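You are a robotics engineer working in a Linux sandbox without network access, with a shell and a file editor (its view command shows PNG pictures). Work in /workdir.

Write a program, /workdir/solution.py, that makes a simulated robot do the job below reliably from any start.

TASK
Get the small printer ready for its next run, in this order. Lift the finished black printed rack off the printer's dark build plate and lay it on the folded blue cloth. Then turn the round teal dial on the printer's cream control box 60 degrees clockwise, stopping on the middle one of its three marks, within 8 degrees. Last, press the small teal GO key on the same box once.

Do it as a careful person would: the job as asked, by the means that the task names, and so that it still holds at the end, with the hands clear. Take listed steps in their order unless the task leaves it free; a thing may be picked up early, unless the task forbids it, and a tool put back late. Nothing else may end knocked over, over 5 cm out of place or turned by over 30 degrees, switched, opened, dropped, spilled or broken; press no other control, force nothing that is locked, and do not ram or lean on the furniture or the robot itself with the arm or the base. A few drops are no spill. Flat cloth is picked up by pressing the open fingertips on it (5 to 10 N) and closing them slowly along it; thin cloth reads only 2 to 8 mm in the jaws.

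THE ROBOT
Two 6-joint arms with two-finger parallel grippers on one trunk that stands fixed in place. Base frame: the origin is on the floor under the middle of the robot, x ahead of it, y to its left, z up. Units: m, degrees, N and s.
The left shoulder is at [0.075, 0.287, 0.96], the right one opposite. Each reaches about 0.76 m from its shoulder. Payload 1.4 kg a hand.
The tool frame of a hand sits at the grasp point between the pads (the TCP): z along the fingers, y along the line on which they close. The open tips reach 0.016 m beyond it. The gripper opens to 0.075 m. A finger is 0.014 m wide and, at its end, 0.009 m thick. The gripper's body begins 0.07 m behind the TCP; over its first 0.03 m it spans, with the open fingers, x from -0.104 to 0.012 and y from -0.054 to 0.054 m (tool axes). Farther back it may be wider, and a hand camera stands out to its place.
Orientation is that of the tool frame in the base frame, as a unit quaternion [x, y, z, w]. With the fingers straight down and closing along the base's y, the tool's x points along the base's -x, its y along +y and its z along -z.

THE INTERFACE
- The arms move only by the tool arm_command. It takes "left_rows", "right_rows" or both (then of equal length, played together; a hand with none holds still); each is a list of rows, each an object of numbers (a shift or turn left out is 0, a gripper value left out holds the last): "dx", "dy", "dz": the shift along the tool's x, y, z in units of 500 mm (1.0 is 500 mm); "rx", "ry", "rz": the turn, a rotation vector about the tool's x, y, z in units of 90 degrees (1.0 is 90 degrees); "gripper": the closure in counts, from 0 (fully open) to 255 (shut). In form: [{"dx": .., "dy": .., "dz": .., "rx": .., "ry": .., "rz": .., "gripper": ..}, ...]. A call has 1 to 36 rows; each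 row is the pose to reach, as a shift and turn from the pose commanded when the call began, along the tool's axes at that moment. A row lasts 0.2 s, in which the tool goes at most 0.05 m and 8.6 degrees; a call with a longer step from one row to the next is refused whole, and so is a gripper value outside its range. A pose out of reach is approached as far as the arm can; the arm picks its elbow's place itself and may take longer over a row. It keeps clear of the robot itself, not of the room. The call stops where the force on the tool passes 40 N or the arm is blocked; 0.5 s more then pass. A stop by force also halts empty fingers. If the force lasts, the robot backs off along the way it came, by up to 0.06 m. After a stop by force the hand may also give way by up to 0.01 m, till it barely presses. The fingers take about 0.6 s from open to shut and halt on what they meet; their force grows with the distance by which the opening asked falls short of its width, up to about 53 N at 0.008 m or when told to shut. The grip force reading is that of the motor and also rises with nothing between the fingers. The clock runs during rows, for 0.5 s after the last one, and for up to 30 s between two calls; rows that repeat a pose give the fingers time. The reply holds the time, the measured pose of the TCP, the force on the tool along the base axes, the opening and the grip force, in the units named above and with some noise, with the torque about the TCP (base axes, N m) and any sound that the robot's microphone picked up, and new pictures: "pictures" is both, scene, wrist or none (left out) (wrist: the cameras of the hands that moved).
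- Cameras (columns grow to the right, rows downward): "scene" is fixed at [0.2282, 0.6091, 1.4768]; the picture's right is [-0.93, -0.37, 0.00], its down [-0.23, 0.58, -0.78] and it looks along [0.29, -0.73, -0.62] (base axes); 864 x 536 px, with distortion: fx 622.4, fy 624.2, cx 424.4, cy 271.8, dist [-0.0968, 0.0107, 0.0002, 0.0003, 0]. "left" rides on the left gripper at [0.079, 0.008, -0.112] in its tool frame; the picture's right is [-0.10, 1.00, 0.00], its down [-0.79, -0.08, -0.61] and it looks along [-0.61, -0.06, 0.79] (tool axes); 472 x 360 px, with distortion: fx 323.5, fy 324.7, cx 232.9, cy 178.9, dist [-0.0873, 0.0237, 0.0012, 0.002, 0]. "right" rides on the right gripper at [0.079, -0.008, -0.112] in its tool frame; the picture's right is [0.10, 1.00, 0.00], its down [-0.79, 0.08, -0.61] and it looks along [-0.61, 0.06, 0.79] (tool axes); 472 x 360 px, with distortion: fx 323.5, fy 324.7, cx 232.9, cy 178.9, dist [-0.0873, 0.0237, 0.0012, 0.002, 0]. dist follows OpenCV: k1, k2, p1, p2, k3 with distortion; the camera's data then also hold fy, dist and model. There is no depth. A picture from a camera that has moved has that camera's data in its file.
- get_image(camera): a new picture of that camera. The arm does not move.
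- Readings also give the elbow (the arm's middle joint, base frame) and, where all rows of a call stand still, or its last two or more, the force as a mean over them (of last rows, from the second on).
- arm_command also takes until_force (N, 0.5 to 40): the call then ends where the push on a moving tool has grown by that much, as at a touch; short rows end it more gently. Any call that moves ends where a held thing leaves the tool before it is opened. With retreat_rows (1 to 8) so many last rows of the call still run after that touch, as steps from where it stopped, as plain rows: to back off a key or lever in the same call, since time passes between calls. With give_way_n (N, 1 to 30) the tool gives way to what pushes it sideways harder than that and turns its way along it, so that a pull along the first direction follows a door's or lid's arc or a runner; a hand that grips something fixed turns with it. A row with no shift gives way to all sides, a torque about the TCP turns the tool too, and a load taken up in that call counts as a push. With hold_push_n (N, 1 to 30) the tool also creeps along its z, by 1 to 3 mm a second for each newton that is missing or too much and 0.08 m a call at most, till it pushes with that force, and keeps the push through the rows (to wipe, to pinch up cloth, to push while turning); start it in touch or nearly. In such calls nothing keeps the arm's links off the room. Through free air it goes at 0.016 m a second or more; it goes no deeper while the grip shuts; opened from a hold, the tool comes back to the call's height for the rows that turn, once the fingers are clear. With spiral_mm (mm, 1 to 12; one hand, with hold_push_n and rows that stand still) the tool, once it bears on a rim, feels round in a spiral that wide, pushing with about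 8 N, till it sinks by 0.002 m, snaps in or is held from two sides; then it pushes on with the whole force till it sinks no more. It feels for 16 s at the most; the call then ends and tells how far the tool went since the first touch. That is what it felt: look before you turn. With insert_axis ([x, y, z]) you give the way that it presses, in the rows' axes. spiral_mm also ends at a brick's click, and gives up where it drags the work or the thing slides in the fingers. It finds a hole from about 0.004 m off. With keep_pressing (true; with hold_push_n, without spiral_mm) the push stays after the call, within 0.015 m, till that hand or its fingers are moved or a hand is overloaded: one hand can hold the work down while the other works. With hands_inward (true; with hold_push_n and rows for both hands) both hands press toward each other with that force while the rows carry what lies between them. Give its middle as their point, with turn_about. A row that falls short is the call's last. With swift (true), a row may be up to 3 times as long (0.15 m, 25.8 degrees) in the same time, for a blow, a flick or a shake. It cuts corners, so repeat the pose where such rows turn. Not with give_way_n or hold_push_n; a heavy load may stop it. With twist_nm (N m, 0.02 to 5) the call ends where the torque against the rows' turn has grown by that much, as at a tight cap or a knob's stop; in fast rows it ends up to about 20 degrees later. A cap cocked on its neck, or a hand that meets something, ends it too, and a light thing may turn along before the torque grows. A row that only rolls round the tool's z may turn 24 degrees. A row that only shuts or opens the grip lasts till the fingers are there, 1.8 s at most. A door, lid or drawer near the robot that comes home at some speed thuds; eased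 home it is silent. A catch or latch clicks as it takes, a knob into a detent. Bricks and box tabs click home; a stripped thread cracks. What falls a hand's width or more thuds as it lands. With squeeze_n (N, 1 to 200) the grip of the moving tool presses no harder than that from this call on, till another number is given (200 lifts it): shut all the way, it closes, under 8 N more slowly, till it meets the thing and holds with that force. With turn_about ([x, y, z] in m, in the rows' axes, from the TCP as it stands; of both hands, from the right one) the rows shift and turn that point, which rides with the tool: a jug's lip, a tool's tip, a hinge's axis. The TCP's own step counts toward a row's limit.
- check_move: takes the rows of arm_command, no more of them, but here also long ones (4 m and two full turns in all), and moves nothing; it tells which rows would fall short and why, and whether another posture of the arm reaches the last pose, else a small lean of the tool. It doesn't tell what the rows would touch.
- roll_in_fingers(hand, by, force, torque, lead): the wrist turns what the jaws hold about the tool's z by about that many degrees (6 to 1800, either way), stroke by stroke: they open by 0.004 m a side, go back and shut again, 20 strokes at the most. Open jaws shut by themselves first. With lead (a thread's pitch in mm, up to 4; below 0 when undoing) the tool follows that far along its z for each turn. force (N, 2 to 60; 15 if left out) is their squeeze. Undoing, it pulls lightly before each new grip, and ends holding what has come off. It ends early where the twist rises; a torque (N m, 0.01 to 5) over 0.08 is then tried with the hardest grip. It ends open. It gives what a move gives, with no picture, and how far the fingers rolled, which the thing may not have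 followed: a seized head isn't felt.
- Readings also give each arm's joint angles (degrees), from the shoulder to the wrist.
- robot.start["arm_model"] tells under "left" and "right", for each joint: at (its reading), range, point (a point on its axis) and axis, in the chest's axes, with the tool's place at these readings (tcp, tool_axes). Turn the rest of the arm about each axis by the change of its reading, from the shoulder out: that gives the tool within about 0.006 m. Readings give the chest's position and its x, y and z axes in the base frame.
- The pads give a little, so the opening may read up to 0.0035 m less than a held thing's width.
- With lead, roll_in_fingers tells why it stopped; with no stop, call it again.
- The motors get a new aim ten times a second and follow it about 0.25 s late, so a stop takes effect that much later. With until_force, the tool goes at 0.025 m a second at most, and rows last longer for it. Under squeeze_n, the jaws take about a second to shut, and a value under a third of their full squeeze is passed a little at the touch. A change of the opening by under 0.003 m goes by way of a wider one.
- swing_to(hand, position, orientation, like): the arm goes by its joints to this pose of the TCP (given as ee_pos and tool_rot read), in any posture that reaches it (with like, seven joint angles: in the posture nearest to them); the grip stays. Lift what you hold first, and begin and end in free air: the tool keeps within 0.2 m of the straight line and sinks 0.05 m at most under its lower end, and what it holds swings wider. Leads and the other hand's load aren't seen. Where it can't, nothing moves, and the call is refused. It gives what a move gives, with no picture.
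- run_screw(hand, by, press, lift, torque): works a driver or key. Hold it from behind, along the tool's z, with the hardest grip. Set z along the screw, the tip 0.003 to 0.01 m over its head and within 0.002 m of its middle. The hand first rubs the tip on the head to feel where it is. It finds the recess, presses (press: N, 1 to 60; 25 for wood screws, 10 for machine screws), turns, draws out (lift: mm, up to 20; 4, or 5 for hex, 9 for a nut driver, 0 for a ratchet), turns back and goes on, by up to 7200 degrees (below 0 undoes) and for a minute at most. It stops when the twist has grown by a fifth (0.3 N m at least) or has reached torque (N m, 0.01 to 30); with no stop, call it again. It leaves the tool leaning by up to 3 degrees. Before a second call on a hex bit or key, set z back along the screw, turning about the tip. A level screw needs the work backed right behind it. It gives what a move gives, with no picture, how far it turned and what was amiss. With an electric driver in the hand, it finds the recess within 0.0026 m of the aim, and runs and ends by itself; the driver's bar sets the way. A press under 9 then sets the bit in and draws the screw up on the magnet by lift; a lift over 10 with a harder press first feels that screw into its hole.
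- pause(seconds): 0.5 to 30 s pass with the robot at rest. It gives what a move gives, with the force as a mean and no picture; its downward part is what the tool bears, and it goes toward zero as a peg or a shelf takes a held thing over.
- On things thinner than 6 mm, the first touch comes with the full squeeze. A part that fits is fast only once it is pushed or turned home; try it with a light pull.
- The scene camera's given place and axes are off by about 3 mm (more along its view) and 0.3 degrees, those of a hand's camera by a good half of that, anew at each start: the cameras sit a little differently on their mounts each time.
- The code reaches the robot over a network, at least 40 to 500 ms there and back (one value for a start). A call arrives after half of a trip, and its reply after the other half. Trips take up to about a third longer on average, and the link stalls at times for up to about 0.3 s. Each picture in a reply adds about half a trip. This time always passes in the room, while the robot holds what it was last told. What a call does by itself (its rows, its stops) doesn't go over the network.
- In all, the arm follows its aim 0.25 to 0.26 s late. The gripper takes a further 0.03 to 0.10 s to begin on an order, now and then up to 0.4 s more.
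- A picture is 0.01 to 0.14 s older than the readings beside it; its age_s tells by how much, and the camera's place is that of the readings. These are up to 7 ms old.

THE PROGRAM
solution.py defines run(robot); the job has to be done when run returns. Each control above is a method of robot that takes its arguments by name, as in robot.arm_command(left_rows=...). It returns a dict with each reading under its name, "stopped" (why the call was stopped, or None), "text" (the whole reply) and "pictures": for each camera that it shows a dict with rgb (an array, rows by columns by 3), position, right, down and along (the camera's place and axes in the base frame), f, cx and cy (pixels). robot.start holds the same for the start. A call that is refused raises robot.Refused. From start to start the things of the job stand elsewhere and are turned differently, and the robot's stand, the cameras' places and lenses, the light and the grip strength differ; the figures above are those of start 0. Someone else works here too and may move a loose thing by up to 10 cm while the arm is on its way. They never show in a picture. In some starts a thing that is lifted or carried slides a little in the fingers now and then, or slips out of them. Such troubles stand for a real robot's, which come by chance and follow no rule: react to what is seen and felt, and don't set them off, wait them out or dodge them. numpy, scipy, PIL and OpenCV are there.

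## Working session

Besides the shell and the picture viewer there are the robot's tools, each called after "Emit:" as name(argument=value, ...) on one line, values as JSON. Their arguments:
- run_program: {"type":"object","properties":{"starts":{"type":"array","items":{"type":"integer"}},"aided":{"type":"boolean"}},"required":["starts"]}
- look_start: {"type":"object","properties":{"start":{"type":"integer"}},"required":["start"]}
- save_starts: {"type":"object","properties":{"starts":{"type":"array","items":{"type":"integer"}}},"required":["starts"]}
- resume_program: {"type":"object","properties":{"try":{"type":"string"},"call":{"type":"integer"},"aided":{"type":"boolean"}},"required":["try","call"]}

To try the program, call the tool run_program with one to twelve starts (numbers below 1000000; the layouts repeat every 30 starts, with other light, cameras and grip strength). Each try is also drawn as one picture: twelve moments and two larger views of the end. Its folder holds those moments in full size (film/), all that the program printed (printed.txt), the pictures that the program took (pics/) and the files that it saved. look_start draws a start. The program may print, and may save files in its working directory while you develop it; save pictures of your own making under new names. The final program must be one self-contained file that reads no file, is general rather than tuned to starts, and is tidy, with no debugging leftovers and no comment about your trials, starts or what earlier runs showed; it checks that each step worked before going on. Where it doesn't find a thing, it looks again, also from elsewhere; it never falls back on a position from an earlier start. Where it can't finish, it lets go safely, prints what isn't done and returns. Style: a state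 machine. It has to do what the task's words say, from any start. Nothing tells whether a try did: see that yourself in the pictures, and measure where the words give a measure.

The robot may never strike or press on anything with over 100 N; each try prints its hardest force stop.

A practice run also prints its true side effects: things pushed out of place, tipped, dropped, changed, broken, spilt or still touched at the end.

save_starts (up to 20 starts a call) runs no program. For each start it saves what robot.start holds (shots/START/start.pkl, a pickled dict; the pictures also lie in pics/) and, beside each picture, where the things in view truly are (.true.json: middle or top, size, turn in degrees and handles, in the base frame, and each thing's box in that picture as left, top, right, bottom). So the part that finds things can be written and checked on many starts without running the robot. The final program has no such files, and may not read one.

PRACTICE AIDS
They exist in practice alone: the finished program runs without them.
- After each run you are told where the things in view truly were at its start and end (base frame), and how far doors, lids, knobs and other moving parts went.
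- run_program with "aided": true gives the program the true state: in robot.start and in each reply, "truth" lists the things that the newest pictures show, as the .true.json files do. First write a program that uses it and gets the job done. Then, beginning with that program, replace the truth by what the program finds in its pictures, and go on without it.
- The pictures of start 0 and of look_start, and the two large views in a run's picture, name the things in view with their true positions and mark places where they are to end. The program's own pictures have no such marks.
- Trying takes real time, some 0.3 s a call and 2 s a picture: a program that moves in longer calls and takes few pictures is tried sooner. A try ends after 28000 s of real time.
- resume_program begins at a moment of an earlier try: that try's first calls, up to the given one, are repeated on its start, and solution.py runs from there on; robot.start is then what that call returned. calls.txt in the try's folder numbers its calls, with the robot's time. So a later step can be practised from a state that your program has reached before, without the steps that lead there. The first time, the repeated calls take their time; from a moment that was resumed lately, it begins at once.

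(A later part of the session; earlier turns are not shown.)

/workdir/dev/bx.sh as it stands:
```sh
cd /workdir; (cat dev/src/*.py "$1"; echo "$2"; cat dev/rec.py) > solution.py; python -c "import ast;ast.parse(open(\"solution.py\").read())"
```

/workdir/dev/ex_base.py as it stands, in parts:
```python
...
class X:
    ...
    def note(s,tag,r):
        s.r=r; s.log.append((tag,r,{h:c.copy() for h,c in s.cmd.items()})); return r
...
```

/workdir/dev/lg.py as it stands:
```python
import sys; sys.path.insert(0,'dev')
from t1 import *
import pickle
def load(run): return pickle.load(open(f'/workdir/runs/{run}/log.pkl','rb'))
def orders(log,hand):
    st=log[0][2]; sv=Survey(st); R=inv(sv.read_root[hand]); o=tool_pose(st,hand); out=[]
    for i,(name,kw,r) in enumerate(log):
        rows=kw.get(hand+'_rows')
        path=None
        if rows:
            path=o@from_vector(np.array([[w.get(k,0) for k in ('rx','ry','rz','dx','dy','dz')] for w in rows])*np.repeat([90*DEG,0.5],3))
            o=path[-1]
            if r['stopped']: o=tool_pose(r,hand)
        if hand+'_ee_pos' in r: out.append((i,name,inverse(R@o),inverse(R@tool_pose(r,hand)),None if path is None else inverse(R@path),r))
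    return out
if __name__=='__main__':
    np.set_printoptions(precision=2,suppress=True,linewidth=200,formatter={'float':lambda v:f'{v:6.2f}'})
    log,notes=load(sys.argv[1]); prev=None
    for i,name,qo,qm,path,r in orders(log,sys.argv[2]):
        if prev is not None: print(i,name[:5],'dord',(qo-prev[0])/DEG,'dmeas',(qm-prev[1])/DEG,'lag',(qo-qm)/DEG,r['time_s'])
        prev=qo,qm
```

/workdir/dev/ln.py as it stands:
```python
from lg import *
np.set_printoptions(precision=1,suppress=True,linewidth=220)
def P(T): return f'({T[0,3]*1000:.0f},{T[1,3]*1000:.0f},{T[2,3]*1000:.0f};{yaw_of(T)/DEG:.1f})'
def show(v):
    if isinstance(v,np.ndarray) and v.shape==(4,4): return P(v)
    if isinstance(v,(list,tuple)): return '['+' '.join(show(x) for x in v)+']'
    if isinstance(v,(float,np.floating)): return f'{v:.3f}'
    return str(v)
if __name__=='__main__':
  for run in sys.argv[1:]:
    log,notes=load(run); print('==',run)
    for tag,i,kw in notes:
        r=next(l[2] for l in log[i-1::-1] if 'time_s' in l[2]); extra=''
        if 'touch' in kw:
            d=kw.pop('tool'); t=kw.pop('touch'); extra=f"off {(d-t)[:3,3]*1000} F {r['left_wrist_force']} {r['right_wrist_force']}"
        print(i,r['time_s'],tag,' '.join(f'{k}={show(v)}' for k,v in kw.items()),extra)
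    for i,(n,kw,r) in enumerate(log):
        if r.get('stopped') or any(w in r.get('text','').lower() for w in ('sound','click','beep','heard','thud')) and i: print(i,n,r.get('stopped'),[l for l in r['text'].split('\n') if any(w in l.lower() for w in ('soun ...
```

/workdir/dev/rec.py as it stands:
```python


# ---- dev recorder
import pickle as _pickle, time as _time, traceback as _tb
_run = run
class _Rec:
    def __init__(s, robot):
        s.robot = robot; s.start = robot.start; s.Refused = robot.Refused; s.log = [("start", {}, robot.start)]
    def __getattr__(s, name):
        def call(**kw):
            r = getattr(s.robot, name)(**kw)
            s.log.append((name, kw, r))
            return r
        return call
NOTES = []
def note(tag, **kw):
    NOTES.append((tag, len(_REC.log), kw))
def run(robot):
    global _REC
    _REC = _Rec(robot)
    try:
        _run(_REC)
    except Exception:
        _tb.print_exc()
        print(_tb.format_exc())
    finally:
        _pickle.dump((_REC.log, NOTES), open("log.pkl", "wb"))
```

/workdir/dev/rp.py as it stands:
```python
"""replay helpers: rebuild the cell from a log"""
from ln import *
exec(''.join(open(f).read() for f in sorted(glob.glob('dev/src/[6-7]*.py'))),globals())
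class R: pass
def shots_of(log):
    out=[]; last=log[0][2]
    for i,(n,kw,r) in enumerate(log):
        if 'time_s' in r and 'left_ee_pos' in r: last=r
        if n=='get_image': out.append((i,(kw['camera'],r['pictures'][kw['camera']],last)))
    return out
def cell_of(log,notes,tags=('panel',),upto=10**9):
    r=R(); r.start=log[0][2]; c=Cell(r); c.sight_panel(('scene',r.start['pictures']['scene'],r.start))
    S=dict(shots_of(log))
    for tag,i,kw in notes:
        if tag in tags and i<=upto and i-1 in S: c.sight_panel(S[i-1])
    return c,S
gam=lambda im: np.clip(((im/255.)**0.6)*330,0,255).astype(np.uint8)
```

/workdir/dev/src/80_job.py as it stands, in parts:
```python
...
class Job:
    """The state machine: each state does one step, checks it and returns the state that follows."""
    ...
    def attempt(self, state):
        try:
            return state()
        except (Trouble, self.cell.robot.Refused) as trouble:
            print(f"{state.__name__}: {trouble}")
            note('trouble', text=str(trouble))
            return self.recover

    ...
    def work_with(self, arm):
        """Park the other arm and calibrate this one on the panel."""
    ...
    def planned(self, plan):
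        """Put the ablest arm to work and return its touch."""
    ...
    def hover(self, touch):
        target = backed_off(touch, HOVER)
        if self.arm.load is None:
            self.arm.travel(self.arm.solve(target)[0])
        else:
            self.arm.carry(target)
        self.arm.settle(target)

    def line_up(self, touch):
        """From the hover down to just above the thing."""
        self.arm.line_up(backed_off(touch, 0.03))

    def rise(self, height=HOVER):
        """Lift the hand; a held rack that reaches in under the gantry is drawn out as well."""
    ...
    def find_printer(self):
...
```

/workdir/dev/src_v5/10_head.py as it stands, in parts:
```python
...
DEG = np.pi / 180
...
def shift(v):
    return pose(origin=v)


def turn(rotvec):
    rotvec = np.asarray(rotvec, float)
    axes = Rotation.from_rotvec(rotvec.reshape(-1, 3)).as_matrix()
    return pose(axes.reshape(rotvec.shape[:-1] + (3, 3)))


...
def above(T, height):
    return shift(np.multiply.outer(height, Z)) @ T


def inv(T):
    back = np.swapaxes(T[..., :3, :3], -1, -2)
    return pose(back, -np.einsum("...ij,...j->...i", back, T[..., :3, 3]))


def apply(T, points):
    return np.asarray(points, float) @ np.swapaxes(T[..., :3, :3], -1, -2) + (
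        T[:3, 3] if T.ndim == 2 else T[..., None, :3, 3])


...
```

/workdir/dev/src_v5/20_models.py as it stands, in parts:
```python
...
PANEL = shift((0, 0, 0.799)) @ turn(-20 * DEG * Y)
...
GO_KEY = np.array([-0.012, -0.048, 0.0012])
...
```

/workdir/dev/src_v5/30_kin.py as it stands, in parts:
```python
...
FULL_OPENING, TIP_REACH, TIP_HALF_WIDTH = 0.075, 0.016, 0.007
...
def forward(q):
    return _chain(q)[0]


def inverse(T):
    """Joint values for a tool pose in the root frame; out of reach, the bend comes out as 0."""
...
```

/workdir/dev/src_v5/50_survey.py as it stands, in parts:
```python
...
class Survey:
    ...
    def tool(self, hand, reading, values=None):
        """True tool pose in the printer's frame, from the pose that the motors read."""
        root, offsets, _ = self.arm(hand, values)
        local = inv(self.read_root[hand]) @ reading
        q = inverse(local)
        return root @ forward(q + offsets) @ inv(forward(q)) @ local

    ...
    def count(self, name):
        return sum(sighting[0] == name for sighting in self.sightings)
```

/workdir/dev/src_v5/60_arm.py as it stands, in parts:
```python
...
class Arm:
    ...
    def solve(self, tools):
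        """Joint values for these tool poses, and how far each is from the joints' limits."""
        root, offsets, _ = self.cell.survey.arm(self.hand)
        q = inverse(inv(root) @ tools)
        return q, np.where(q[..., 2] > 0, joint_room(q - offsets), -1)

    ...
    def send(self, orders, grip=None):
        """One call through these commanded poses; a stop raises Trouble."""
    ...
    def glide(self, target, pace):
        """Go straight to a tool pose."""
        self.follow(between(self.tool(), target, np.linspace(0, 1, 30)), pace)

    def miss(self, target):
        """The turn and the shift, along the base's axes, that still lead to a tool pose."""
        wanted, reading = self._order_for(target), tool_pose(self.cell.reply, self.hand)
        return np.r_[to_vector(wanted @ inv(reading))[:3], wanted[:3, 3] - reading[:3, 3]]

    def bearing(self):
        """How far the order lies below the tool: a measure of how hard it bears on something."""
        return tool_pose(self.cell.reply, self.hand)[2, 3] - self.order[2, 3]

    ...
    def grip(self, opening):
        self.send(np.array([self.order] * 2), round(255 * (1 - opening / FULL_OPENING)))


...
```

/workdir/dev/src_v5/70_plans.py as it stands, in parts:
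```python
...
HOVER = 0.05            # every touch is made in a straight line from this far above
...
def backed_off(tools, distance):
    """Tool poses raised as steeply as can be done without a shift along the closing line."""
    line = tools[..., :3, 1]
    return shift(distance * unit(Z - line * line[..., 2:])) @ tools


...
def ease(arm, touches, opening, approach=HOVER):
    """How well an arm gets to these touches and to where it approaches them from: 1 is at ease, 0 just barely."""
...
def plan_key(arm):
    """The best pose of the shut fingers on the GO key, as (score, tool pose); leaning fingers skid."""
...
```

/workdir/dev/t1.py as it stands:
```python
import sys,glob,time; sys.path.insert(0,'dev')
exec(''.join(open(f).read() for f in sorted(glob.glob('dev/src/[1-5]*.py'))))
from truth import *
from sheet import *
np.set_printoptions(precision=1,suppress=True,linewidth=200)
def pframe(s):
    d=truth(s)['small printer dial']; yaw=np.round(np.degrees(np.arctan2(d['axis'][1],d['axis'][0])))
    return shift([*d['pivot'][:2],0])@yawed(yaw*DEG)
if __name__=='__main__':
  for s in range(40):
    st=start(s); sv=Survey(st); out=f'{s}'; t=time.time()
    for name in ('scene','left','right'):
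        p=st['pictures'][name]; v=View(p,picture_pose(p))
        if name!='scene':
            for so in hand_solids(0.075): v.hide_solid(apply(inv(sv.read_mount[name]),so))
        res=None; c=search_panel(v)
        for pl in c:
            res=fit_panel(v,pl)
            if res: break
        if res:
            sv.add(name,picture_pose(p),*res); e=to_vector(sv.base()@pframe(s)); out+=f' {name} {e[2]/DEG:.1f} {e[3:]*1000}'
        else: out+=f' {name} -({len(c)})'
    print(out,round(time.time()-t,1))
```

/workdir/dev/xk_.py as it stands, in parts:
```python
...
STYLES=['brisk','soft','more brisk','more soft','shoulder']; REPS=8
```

```bash
cd /workdir && cat > dev/xk9.py <<'E'


def pivoted(arm, orders, angles):
    R=arm.cell.survey.read_root[arm.hand]; local=inv(R)@orders; q0=inverse(local)
    return R@forward(q0+np.outer(angles,np.eye(6)[1]))@inv(forward(q0))@local

def tilted(arm,touch,deg):
    if not deg: return touch
    opts=[]
    for s in (-1,1):
        spot=np.array([0,s*0.005,TIP_REACH])
        opts.append(touch@shift((0,0,TIP_REACH))@turn(s*deg*DEG*X)@shift(-spot))
    return max(opts,key=lambda t: arm.solve(t)[0][2])

def stroke(job,t,down,up):
    cell,arm=job.cell,job.arm
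    c0=cell.clicks; N=PANEL[:3,2]
    d={'straight':Z,'normal':N,'fine':Z,'nfine':N}[down]; step=0.003 if 'fine' in down else 0.006
    arm.line_up(shift(0.018*d)@t); c1=cell.clicks
    while cell.clicks==c0 and arm.bearing()<0.03 and arm.miss(t)[5]<0.008:
        arm.send(shift(np.outer([-0.5,-1],step*d))@arm.order)
    c2=cell.clicks; at=(inv(PANEL)@arm.tool()-inv(PANEL)@t)[:3,3]*1000; bear=arm.bearing()
    soft=np.array([0.003,0.01,0.02,0.03,0.04,0.05])
    if up=='brisk': arm.send(above(arm.order,np.array([0.03,0.05,0.06])))
    if up=='soft': arm.send(above(arm.order,soft))
    if up=='normal': arm.send(shift(np.outer(soft,N))@arm.order)
    if up=='pivot': arm.send(pivoted(arm,arm.order,-np.array([0.4,1.2,2.2,3.2,4.2,5])*DEG))
    return 'P'*(c1-c0)+str(c2-c1)+'+'*(cell.clicks-c2),at,bear

def run(robot):
    job=Job(robot); cell=job.cell
    job.find_printer(); job.work_with(job.arm)
    job.steps_done=1
    while job.steps_done==1: job.attempt(job.turn_dial)
    rng=np.random.default_rng(1)
    touch=job.planned(plan_key); arm=job.arm
    arm.grip(0); job.hover(touch); opening=0
    res={s:[] for s in STYLES}
    for rep in range(REPS):
      for style in STYLES:
        arm.trim=np.zeros(6)
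        t=shift(np.r_[rng.normal(0,0.001,2),0])@tilted(arm,touch,style[0])
        try:
            if style[3]!=opening: opening=style[3]; arm.grip(opening/1000)
            arm.glide(shift(np.r_[rng.normal(0,0.006,2),0.01])@backed_off(t,HOVER),0.6)
            r,at,bear=stroke(job,t,*style[1:3])
        except Trouble as e:
            r,at,bear='STOP',None,None
            for k in range(3):
                try: job.rise(); break
                except Trouble: pass
        res[style].append(r); note('stroke',style=style,r=r,at=at,bear=bear)
    print(arm.hand,'bend',[round(arm.solve(tilted(arm,touch,d))[0][2]/DEG) for d in sorted({s[0] for s in STYLES})])
E
cat > dev/t29.py <<'E'
from lg import *
import os
from collections import defaultdict,Counter
np.set_printoptions(precision=1,suppress=True,linewidth=200,formatter={'float':lambda v:f'{v:5.1f}'})
T=defaultdict(lambda: defaultdict(list)); AT=defaultdict(list)
for b in sys.argv[1:]:
  for d in sorted(glob.glob(f'runs/{b}_start*')):
    run=os.path.basename(d); log,notes=load(run)
    for t,i,kw in notes:
        if t=='stroke':
            T[kw['style']][run.split('start')[1]].append(kw['r'])
            if kw['r']=='1': AT[kw['style']].append(np.r_[kw['at'],kw['bear']*1000])
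for s,R in T.items():
    allr=sum(R.values(),[])
    print(s,'bad',sum(r not in('1','0') for r in allr),'miss',allr.count('0'),'of',len(allr),'at',np.mean(AT[s],0),np.std(AT[s],0),{k:' '.join(r for r in v if r!='1') for k,v in R.items() if any(r!='1' for r in v)})
E
python - <<'E'
import sys; sys.path.insert(0,'dev')
from rp import *
exec(open('dev/xk9.py').read())
log,notes=load('049_start494'); c,S=cell_of(log,notes,('panel','pointer'),upto=94); c.reply=log[94][2]
arm=c.arms['right']; t=plan_key(arm)[1]
for d in (0,5,10,15):
    T=tilted(arm,t,d); P=inv(PANEL)@T
    print(d,arm.solve(T)[0]/DEG,P[:3,2],[(apply(P,[0,y,TIP_REACH])-GO_KEY)*1000 for y in(-0.0075,0.0075)],ease(arm,T[None],0))
E
```

```text
0 [ 29.6  67.7  27.9  51.5   5.3 -98.8] [ 0.  0. -1.] [array([ 7.5, -0.8,  0. ]), array([-7.5,  0.8,  0. ])] [1.]
5 [ 29.4  62.   40.5  39.6   6.2 -98.4] [ 0.1 -0.  -1. ] [array([12.4, -1.3,  1.1]), array([-2.5,  0.3, -0.2])] [1.]
10 [ 29.1  57.1  52.4  27.8   7.  -98.1] [ 0.2 -0.  -1. ] [array([12.2, -1.3,  2.2]), array([-2.4,  0.3, -0.4])] [1.]
15 [ 28.9  53.7  61.8  16.8   7.8 -97.7] [ 0.3 -0.  -1. ] [array([12. , -1.3,  3.2]), array([-2.4,  0.3, -0.6])] [1.]
```

```bash
cd /workdir && sh dev/bx.sh dev/xk9.py "STYLES=[(0,'straight','soft',0),(0,'normal','normal',0),(10,'straight','soft',0),(10,'normal','normal',0),(10,'straight','pivot',0),(0,'straight','pivot',0),(0,'straight','pivot',2)]; REPS=20"
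```

```text
(no output)
```

Emit:
run_program(starts=[494,97,14,7,44,76], aided=true)

```text
start 494: the program ran to its end; ended at 1983 s after 1438 calls; force stops 1, the hardest at 40 N; side effects: none; picture: runs/052_start494/film.png
truly, at the start (base frame, m): printed tool rack middle [0.755, -0.063, 0.86], turned 45.0 degrees; folded cleaning cloth middle [0.393, 0.194, 0.77], turned 10.0 degrees; small printer dial middle [0.57, 0.017, 0.803], turned to 0.0 degrees (shut 0.0, open 120.0); go key middle [0.597, -0.023, 0.794], slid to -0.0 (shut 0.0, open 0.002); usb stick middle [0.403, 0.424, 0.764], turned -25.0 degrees
truly, at the end (base frame, m): printed tool rack middle [0.755, -0.063, 0.86], turned 45.0 degrees; folded cleaning cloth middle [0.393, 0.194, 0.77], turned 10.0 degrees; small printer dial middle [0.57, 0.017, 0.803], turned to 59.4 degrees (shut 0.0, open 120.0); go key middle [0.597, -0.023, 0.794], slid to -0.0 (shut 0.0, open 0.002); small printer type key middle [0.62, -0.004, 0.805], slid to -0.0 (shut 0.0, open 0.002); small printer bed middle [0.787, -0.071, 0.837], slid to 0.0 (shut 0.0, open 0.17); slate build plate middle [0.791, -0.073, 0.849], turned -45.0 degrees; small printer power switch middle [0.735, 0.187, 0.85], turned to 12.0 degrees (shut -12.0, open 12.0); small printer head middle [0.788, 0.073, 0.984], slid to 0.0 (shut -0.015, open 0.21); small printer beam middle [0.832, 0.057, 0.986], slid to 0.0 (shut -0.08, open 0.08); printed enclosure middle [0.385, 0.555, 0.771], turned -45.0 degrees; usb stick middle [0.403, 0.424, 0.764], turned -25.0 degrees; brass nozzle middle [0.454, 0.475, 0.769], turned -45.0 degrees; small printer feed tube middle [0.691, 0.157, 1.117]; nozzle dish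 middle [0.463, 0.484, 0.767], turned 45.0 degrees; brass nozzle middle [0.471, 0.492, 0.769], turned -45.0 degrees
truly, parts that move: small printer dial turns from 0 (shut) to 120 (open) degrees: 0 at the start, 0 to 59.4 on the way, 59.4 at the end; go key slides from 0 (shut) to 2 (open) mm: -0 at the start, -0 to 2 on the way, -0 at the end; dryer lid turns from 0 (shut) to 95 (open) degrees: -0 at the start, -0 to -0 on the way, -0 at the end; small printer spool turntable turns from 0 (shut) to 360 (open) degrees: -0 at the start, -0 to -0 on the way, -0 at the end; small printer type key slides from 0 (shut) to 2 (open) mm: -0 at the start, -0 to -0 on the way, -0 at the end; small printer head slides from -15 (shut) to 210 (open) mm: 0 at the start, 0 to 0 on the way, 0 at the end; small printer power switch turns from -12 (shut) to 12 (open) degrees: 12 at the start, 12 to 12 on the way, 12 at the end; small printer bed slides from 0 (shut) to 170 (open) mm: 0 at the start, 0 to 0 on the way, 0 at the end
right bend [28, 52]

start 97: the program ran to its end; ended at 2196 s after 1478 calls; force stops 1, the hardest at 40 N; side effects: none; picture: runs/052_start97/film.png
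truly, at the start (base frame, m): printed tool rack middle [0.755, -0.063, 0.86], turned 45.0 degrees; folded cleaning cloth middle [0.442, 0.098, 0.77], turned 132.0 degrees; small printer dial middle [0.57, 0.017, 0.803], turned to 0.0 degrees (shut 0.0, open 120.0); go key middle [0.597, -0.023, 0.794], slid to -0.0 (shut 0.0, open 0.002); small printer type key middle [0.62, -0.003, 0.805], slid to -0.0 (shut 0.0, open 0.002); usb stick middle [0.403, 0.424, 0.764], turned -25.0 degrees
truly, at the end (base frame, m): printed tool rack middle [0.755, -0.063, 0.86], turned 45.0 degrees; folded cleaning cloth middle [0.442, 0.098, 0.77], turned 132.0 degrees; small printer dial middle [0.57, 0.017, 0.803], turned to 58.8 degrees (shut 0.0, open 120.0); go key middle [0.597, -0.023, 0.794], slid to -0.0 (shut 0.0, open 0.002); small printer type key middle [0.62, -0.003, 0.805], slid to -0.0 (shut 0.0, open 0.002); small printer bed middle [0.787, -0.07, 0.837], slid to 0.0 (shut 0.0, open 0.17); slate build plate middle [0.791, -0.073, 0.849], turned -45.0 degrees; small printer head middle [0.788, 0.073, 0.984], slid to 0.0 (shut -0.015, open 0.21); art brush middle [0.246, 0.571, 0.765], turned -43.0 degrees; small printer beam middle [0.832, 0.057, 0.986], slid to 0.0 (shut -0.08, open 0.08); marker pen middle [0.251, 0.605, 0.769], turned -48.0 degrees; printed enclosure middle [0.385, 0.555, 0.771], turned -45.0 degrees; usb stick middle [0.403, 0.424, 0.764], turned -25.0 degrees; printed plaque middle [0.302, 0.634, 0.767], turned -45.0 degrees; filler tin lid middle [0.164, 0.681, 0.762], turned -20.0 degrees; dryer dial middle [0.404, 0.634, 0.784], turned to 0.0 degrees (shut 0.0, open 120.0)
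truly, parts that move: small printer dial turns from 0 (shut) to 120 (open) degrees: 0 at the start, 0 to 59.1 on the way, 58.8 at the end; go key slides from 0 (shut) to 2 (open) mm: -0 at the start, -0 to 2 on the way, -0 at the end; small printer type key slides from 0 (shut) to 2 (open) mm: -0 at the start, -0 to -0 on the way, -0 at the end; dryer dial turns from 0 (shut) to 120 (open) degrees: 0 at the start, 0 to 0 on the way, 0 at the end; dryer start key slides from 0 (shut) to 2 (open) mm: -0 at the start, -0 to -0 on the way, -0 at the end; bench scale tare button slides from 0 (shut) to 2 (open) mm: -0 at the start, -0 to -0 on the way, -0 at the end; small printer bed slides from 0 (shut) to 170 (open) mm: 0 at the start, 0 to 0 on the way, 0 at the end; small printer head slides from -15 (shut) to 210 (open) mm: 0 at the start, 0 to 0 on the way, 0 at the end
right bend [28, 53]

start 14: the program ran to its end; ended at 2287 s after 1441 calls; force stops 1, the hardest at 40 N; side effects: none; picture: runs/052_start14/film.png
truly, at the start (base frame, m): printed tool rack middle [0.755, -0.063, 0.86], turned 45.0 degrees; folded cleaning cloth middle [0.393, 0.194, 0.77], turned 10.0 degrees; small printer dial middle [0.57, 0.017, 0.803], turned to 0.0 degrees (shut 0.0, open 120.0); go key middle [0.597, -0.023, 0.794], slid to -0.0 (shut 0.0, open 0.002); small printer type key middle [0.62, -0.004, 0.805], slid to -0.0 (shut 0.0, open 0.002); small printer feed tube middle [0.691, 0.157, 1.117]; usb stick middle [0.403, 0.424, 0.764], turned -25.0 degrees
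truly, at the end (base frame, m): printed tool rack middle [0.755, -0.063, 0.86], turned 45.0 degrees; folded cleaning cloth middle [0.393, 0.194, 0.77], turned 10.0 degrees; small printer dial middle [0.57, 0.017, 0.803], turned to 59.8 degrees (shut 0.0, open 120.0); go key middle [0.597, -0.023, 0.794], slid to -0.0 (shut 0.0, open 0.002); small printer type key middle [0.62, -0.004, 0.805], slid to -0.0 (shut 0.0, open 0.002); small printer bed middle [0.787, -0.071, 0.837], slid to 0.0 (shut 0.0, open 0.17); slate build plate middle [0.791, -0.073, 0.849], turned -45.0 degrees; small printer power switch middle [0.735, 0.187, 0.85], turned to 12.0 degrees (shut -12.0, open 12.0); small printer head middle [0.788, 0.073, 0.984], slid to 0.0 (shut -0.015, open 0.21); art brush middle [0.246, 0.571, 0.765], turned -43.0 degrees; marker pen middle [0.251, 0.605, 0.769], turned -48.0 degrees; small printer beam middle [0.832, 0.057, 0.986], slid to 0.0 (shut -0.08, open 0.08); printed enclosure middle [0.385, 0.555, 0.771], turned -45.0 degrees; usb stick middle [0.403, 0.424, 0.764], turned -25.0 degrees; printed plaque middle [0.302, 0.634, 0.767], turned -45.0 degrees; filler tin lid middle [0.165, 0.681, 0.762], turned -20.0 degrees
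truly, parts that move: small printer dial turns from 0 (shut) to 120 (open) degrees: 0 at the start, 0 to 59.8 on the way, 59.8 at the end; go key slides from 0 (shut) to 2 (open) mm: -0 at the start, -0 to 2 on the way, -0 at the end; small printer type key slides from 0 (shut) to 2 (open) mm: -0 at the start, -0 to -0 on the way, -0 at the end; dryer dial turns from 0 (shut) to 120 (open) degrees: 0 at the start, 0 to 0 on the way, 0 at the end; dryer start key slides from 0 (shut) to 2 (open) mm: -0 at the start, -0 to -0 on the way, -0 at the end; bench scale tare button slides from 0 (shut) to 2 (open) mm: -0 at the start, -0 to -0 on the way, -0 at the end; small printer power switch turns from -12 (shut) to 12 (open) degrees: 12 at the start, 12 to 12 on the way, 12 at the end; small printer head slides from -15 (shut) to 210 (open) mm: 0 at the start, 0 to 0 on the way, 0 at the end
right bend [29, 53]

start 7: the program ran to its end; ended at 2102 s after 1531 calls; force stops 2, the hardest at 40 N; side effects: none; picture: runs/052_start7/film.png
truly, at the start (base frame, m): printed tool rack middle [0.755, -0.063, 0.86], turned 45.0 degrees; folded cleaning cloth middle [0.442, 0.098, 0.77], turned 132.0 degrees; small printer dial middle [0.57, 0.017, 0.803], turned to 0.0 degrees (shut 0.0, open 120.0); go key middle [0.597, -0.023, 0.794], slid to -0.0 (shut 0.0, open 0.002); small printer type key middle [0.62, -0.003, 0.805], slid to -0.0 (shut 0.0, open 0.002); small printer feed tube middle [0.691, 0.158, 1.117]
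truly, at the end (base frame, m): printed tool rack middle [0.755, -0.063, 0.86], turned 45.0 degrees; folded cleaning cloth middle [0.442, 0.098, 0.77], turned 132.0 degrees; small printer dial middle [0.57, 0.017, 0.803], turned to 59.9 degrees (shut 0.0, open 120.0); go key middle [0.597, -0.023, 0.794], slid to -0.0 (shut 0.0, open 0.002); small printer type key middle [0.62, -0.003, 0.805], slid to -0.0 (shut 0.0, open 0.002); small printer bed middle [0.787, -0.07, 0.837], slid to 0.0 (shut 0.0, open 0.17); slate build plate middle [0.791, -0.073, 0.849], turned -45.0 degrees; small printer head middle [0.788, 0.073, 0.984], slid to 0.0 (shut -0.015, open 0.21); art brush middle [0.246, 0.571, 0.765], turned -43.0 degrees; small printer beam middle [0.832, 0.057, 0.986], slid to 0.0 (shut -0.08, open 0.08); marker pen middle [0.251, 0.605, 0.769], turned -48.0 degrees; printed enclosure middle [0.385, 0.555, 0.771], turned -45.0 degrees; usb stick middle [0.403, 0.424, 0.764], turned -25.0 degrees; printed plaque middle [0.302, 0.634, 0.767], turned -45.0 degrees; filler tin lid middle [0.164, 0.681, 0.762], turned -20.0 degrees; dryer dial middle [0.404, 0.634, 0.784], turned to 0.0 degrees (shut 0.0, open 120.0)
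truly, parts that move: small printer dial turns from 0 (shut) to 120 (open) degrees: 0 at the start, 0 to 59.9 on the way, 59.9 at the end; go key slides from 0 (shut) to 2 (open) mm: -0 at the start, -0 to 2 on the way, -0 at the end; small printer type key slides from 0 (shut) to 2 (open) mm: -0 at the start, -0 to -0 on the way, -0 at the end; dryer dial turns from 0 (shut) to 120 (open) degrees: 0 at the start, 0 to 0 on the way, 0 at the end; dryer start key slides from 0 (shut) to 2 (open) mm: -0 at the start, -0 to -0 on the way, -0 at the end; bench scale tare button slides from 0 (shut) to 2 (open) mm: -0 at the start, -0 to -0 on the way, -0 at the end; dryer lid turns from 0 (shut) to 95 (open) degrees: -0 at the start, -0 to -0 on the way, -0 at the end; small printer bed slides from 0 (shut) to 170 (open) mm: 0 at the start, 0 to 0 on the way, 0 at the end
right bend [27, 52]

start 44: the program ran to its end; ended at 1820 s after 1352 calls; force stops 0; side effects: none; picture: runs/052_start44/film.png
truly, at the start (base frame, m): printed tool rack middle [0.755, -0.063, 0.86], turned 45.0 degrees; folded cleaning cloth middle [0.393, 0.194, 0.77], turned 10.0 degrees; small printer dial middle [0.57, 0.017, 0.803], turned to 0.0 degrees (shut 0.0, open 120.0); go key middle [0.597, -0.023, 0.794], slid to -0.0 (shut 0.0, open 0.002); small printer type key middle [0.62, -0.003, 0.805], slid to -0.0 (shut 0.0, open 0.002); usb stick middle [0.403, 0.424, 0.764], turned -25.0 degrees
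truly, at the end (base frame, m): printed tool rack middle [0.755, -0.063, 0.86], turned 45.0 degrees; folded cleaning cloth middle [0.393, 0.194, 0.77], turned 10.0 degrees; small printer dial middle [0.57, 0.017, 0.803], turned to 59.4 degrees (shut 0.0, open 120.0); go key middle [0.597, -0.023, 0.794], slid to -0.0 (shut 0.0, open 0.002); small printer type key middle [0.62, -0.003, 0.805], slid to -0.0 (shut 0.0, open 0.002); small printer bed middle [0.787, -0.07, 0.837], slid to 0.0 (shut 0.0, open 0.17); slate build plate middle [0.791, -0.073, 0.849], turned -45.0 degrees; small printer head middle [0.788, 0.073, 0.984], slid to 0.0 (shut -0.015, open 0.21); art brush middle [0.246, 0.571, 0.765], turned -43.0 degrees; small printer beam middle [0.832, 0.057, 0.986], slid to 0.0 (shut -0.08, open 0.08); marker pen middle [0.251, 0.605, 0.769], turned -48.0 degrees; printed enclosure middle [0.385, 0.555, 0.771], turned -45.0 degrees; usb stick middle [0.403, 0.424, 0.764], turned -25.0 degrees; printed plaque middle [0.302, 0.634, 0.767], turned -45.0 degrees; filler tin lid middle [0.164, 0.681, 0.762], turned -20.0 degrees; dryer dial middle [0.404, 0.634, 0.784], turned to 0.0 degrees (shut 0.0, open 120.0)
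truly, parts that move: small printer dial turns from 0 (shut) to 120 (open) degrees: 0 at the start, 0 to 59.4 on the way, 59.4 at the end; go key slides from 0 (shut) to 2 (open) mm: -0 at the start, -0 to 2 on the way, -0 at the end; small printer type key slides from 0 (shut) to 2 (open) mm: -0 at the start, -0 to -0 on the way, -0 at the end; dryer dial turns from 0 (shut) to 120 (open) degrees: 0 at the start, 0 to 0 on the way, 0 at the end; dryer start key slides from 0 (shut) to 2 (open) mm: -0 at the start, -0 to -0 on the way, -0 at the end; bench scale tare button slides from 0 (shut) to 2 (open) mm: -0 at the start, -0 to -0 on the way, -0 at the end; small printer bed slides from 0 (shut) to 170 (open) mm: 0 at the start, 0 to 0 on the way, 0 at the end; small printer head slides from -15 (shut) to 210 (open) mm: 0 at the start, 0 to 0 on the way, 0 at the end
right bend [29, 53]

start 76: the program ran to its end; ended at 1871 s after 1377 calls; force stops 0; side effects: none; picture: runs/052_start76/film.png
truly, at the start (base frame, m): printed tool rack middle [0.716, -0.114, 0.86], turned 141.0 degrees; folded cleaning cloth middle [0.362, 0.214, 0.77], turned -179.0 degrees; small printer dial middle [0.57, 0.017, 0.803], turned to 0.0 degrees (shut 0.0, open 120.0); go key middle [0.597, -0.023, 0.794], slid to -0.0 (shut 0.0, open 0.002); small printer type key middle [0.62, -0.003, 0.805], slid to -0.0 (shut 0.0, open 0.002); usb stick middle [0.403, 0.424, 0.764], turned -25.0 degrees; small printer feed tube middle [0.691, 0.158, 1.117]
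truly, at the end (base frame, m): printed tool rack middle [0.716, -0.114, 0.86], turned 141.0 degrees; folded cleaning cloth middle [0.362, 0.214, 0.77], turned -179.0 degrees; small printer dial middle [0.57, 0.017, 0.803], turned to 59.9 degrees (shut 0.0, open 120.0); go key middle [0.597, -0.023, 0.794], slid to -0.0 (shut 0.0, open 0.002); small printer type key middle [0.62, -0.003, 0.805], slid to -0.0 (shut 0.0, open 0.002); small printer bed middle [0.787, -0.07, 0.837], slid to 0.0 (shut 0.0, open 0.17); slate build plate middle [0.791, -0.073, 0.849], turned -45.0 degrees; small printer head middle [0.788, 0.073, 0.984], slid to 0.0 (shut -0.015, open 0.21); art brush middle [0.246, 0.571, 0.765], turned -43.0 degrees; marker pen middle [0.251, 0.605, 0.769], turned -48.0 degrees; small printer beam middle [0.832, 0.057, 0.986], slid to 0.0 (shut -0.08, open 0.08); printed enclosure middle [0.385, 0.555, 0.771], turned -45.0 degrees; usb stick middle [0.403, 0.424, 0.764], turned -25.0 degrees; printed plaque middle [0.302, 0.634, 0.767], turned -45.0 degrees; filler tin lid middle [0.164, 0.681, 0.762], turned -20.0 degrees; dryer dial middle [0.404, 0.634, 0.784], turned to 0.0 degrees (shut 0.0, open 120.0)
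truly, parts that move: small printer dial turns from 0 (shut) to 120 (open) degrees: 0 at the start, 0 to 59.9 on the way, 59.9 at the end; go key slides from 0 (shut) to 2 (open) mm: -0 at the start, -0 to 2 on the way, -0 at the end; small printer type key slides from 0 (shut) to 2 (open) mm: -0 at the start, -0 to -0 on the way, -0 at the end; dryer dial turns from 0 (shut) to 120 (open) degrees: 0 at the start, 0 to 0 on the way, 0 at the end; dryer start key slides from 0 (shut) to 2 (open) mm: -0 at the start, -0 to -0 on the way, -0 at the end; bench scale tare button slides from 0 (shut) to 2 (open) mm: -0 at the start, -0 to -0 on the way, -0 at the end; small printer bed slides from 0 (shut) to 170 (open) mm: 0 at the start, 0 to 0 on the way, 0 at the end; small printer head slides from -15 (shut) to 210 (open) mm: 0 at the start, 0 to 0 on the way, 0 at the end
right bend [32, 54]
```

```bash
cd /workdir && python dev/t29.py 052
```

```text
(0, 'straight', 'soft', 0) bad 7 miss 0 of 120 at [  2.7  -0.4  -0.4  10.5] [  1.5   0.7   1.1   4.3] {'14': '3 3 2 2', '7': '1+ STOP', '76': '2'}
(0, 'normal', 'normal', 0) bad 27 miss 0 of 120 at [ -1.1  -4.1  -0.4   6.6] [  3.3   1.6   1.1   2.8] {'14': '2 2', '44': '1+', '494': 'STOP 2 2', '7': '2 STOP 2', '76': '2+ 2 1+ 2 2 2+ 1+ 2+ 3 3 2 1+ 2 1+', '97': '2 2 2 STOP'}
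(10, 'straight', 'soft', 0) bad 0 miss 2 of 120 at [  3.1  -0.7  -0.5  11.7] [  1.6   0.8   1.3   2.7] {'76': '0', '97': '0'}
(10, 'normal', 'normal', 0) bad 0 miss 0 of 120 at [ -2.5  -3.5  -0.9   5.1] [  2.0   1.2   1.3   2.4] {}
(10, 'straight', 'pivot', 0) bad 0 miss 2 of 120 at [  3.3  -0.6  -0.5  11.4] [  1.6   0.8   1.2   2.9] {'7': '0', '76': '0'}
(0, 'straight', 'pivot', 0) bad 11 miss 0 of 120 at [  2.9  -0.7  -0.4   9.4] [  1.5   0.7   1.1   4.4] {'14': '1+ 1++ 1+ 1++', '44': '1+ 1+ 1+ 1+ 1+', '76': '1+ 1+'}
(0, 'straight', 'pivot', 2) bad 13 miss 0 of 120 at [  2.5  -0.6  -0.4  10.1] [  1.7   0.8   1.1   3.9] {'14': '1+ 1+ STOP', '44': '1+ 1++ 1+', '494': '1+ 1+', '7': '1+ 3', '76': '1+ 1+', '97': '1+'}
```

```bash
cd /workdir && sh dev/bx.sh dev/xk9.py "STYLES=[(0,'normal','normal',0),(0,'straight','pivot',0),(10,'normal','normal',0),(10,'straight','pivot',0)]; REPS=25"
```

```text
(no output)
```

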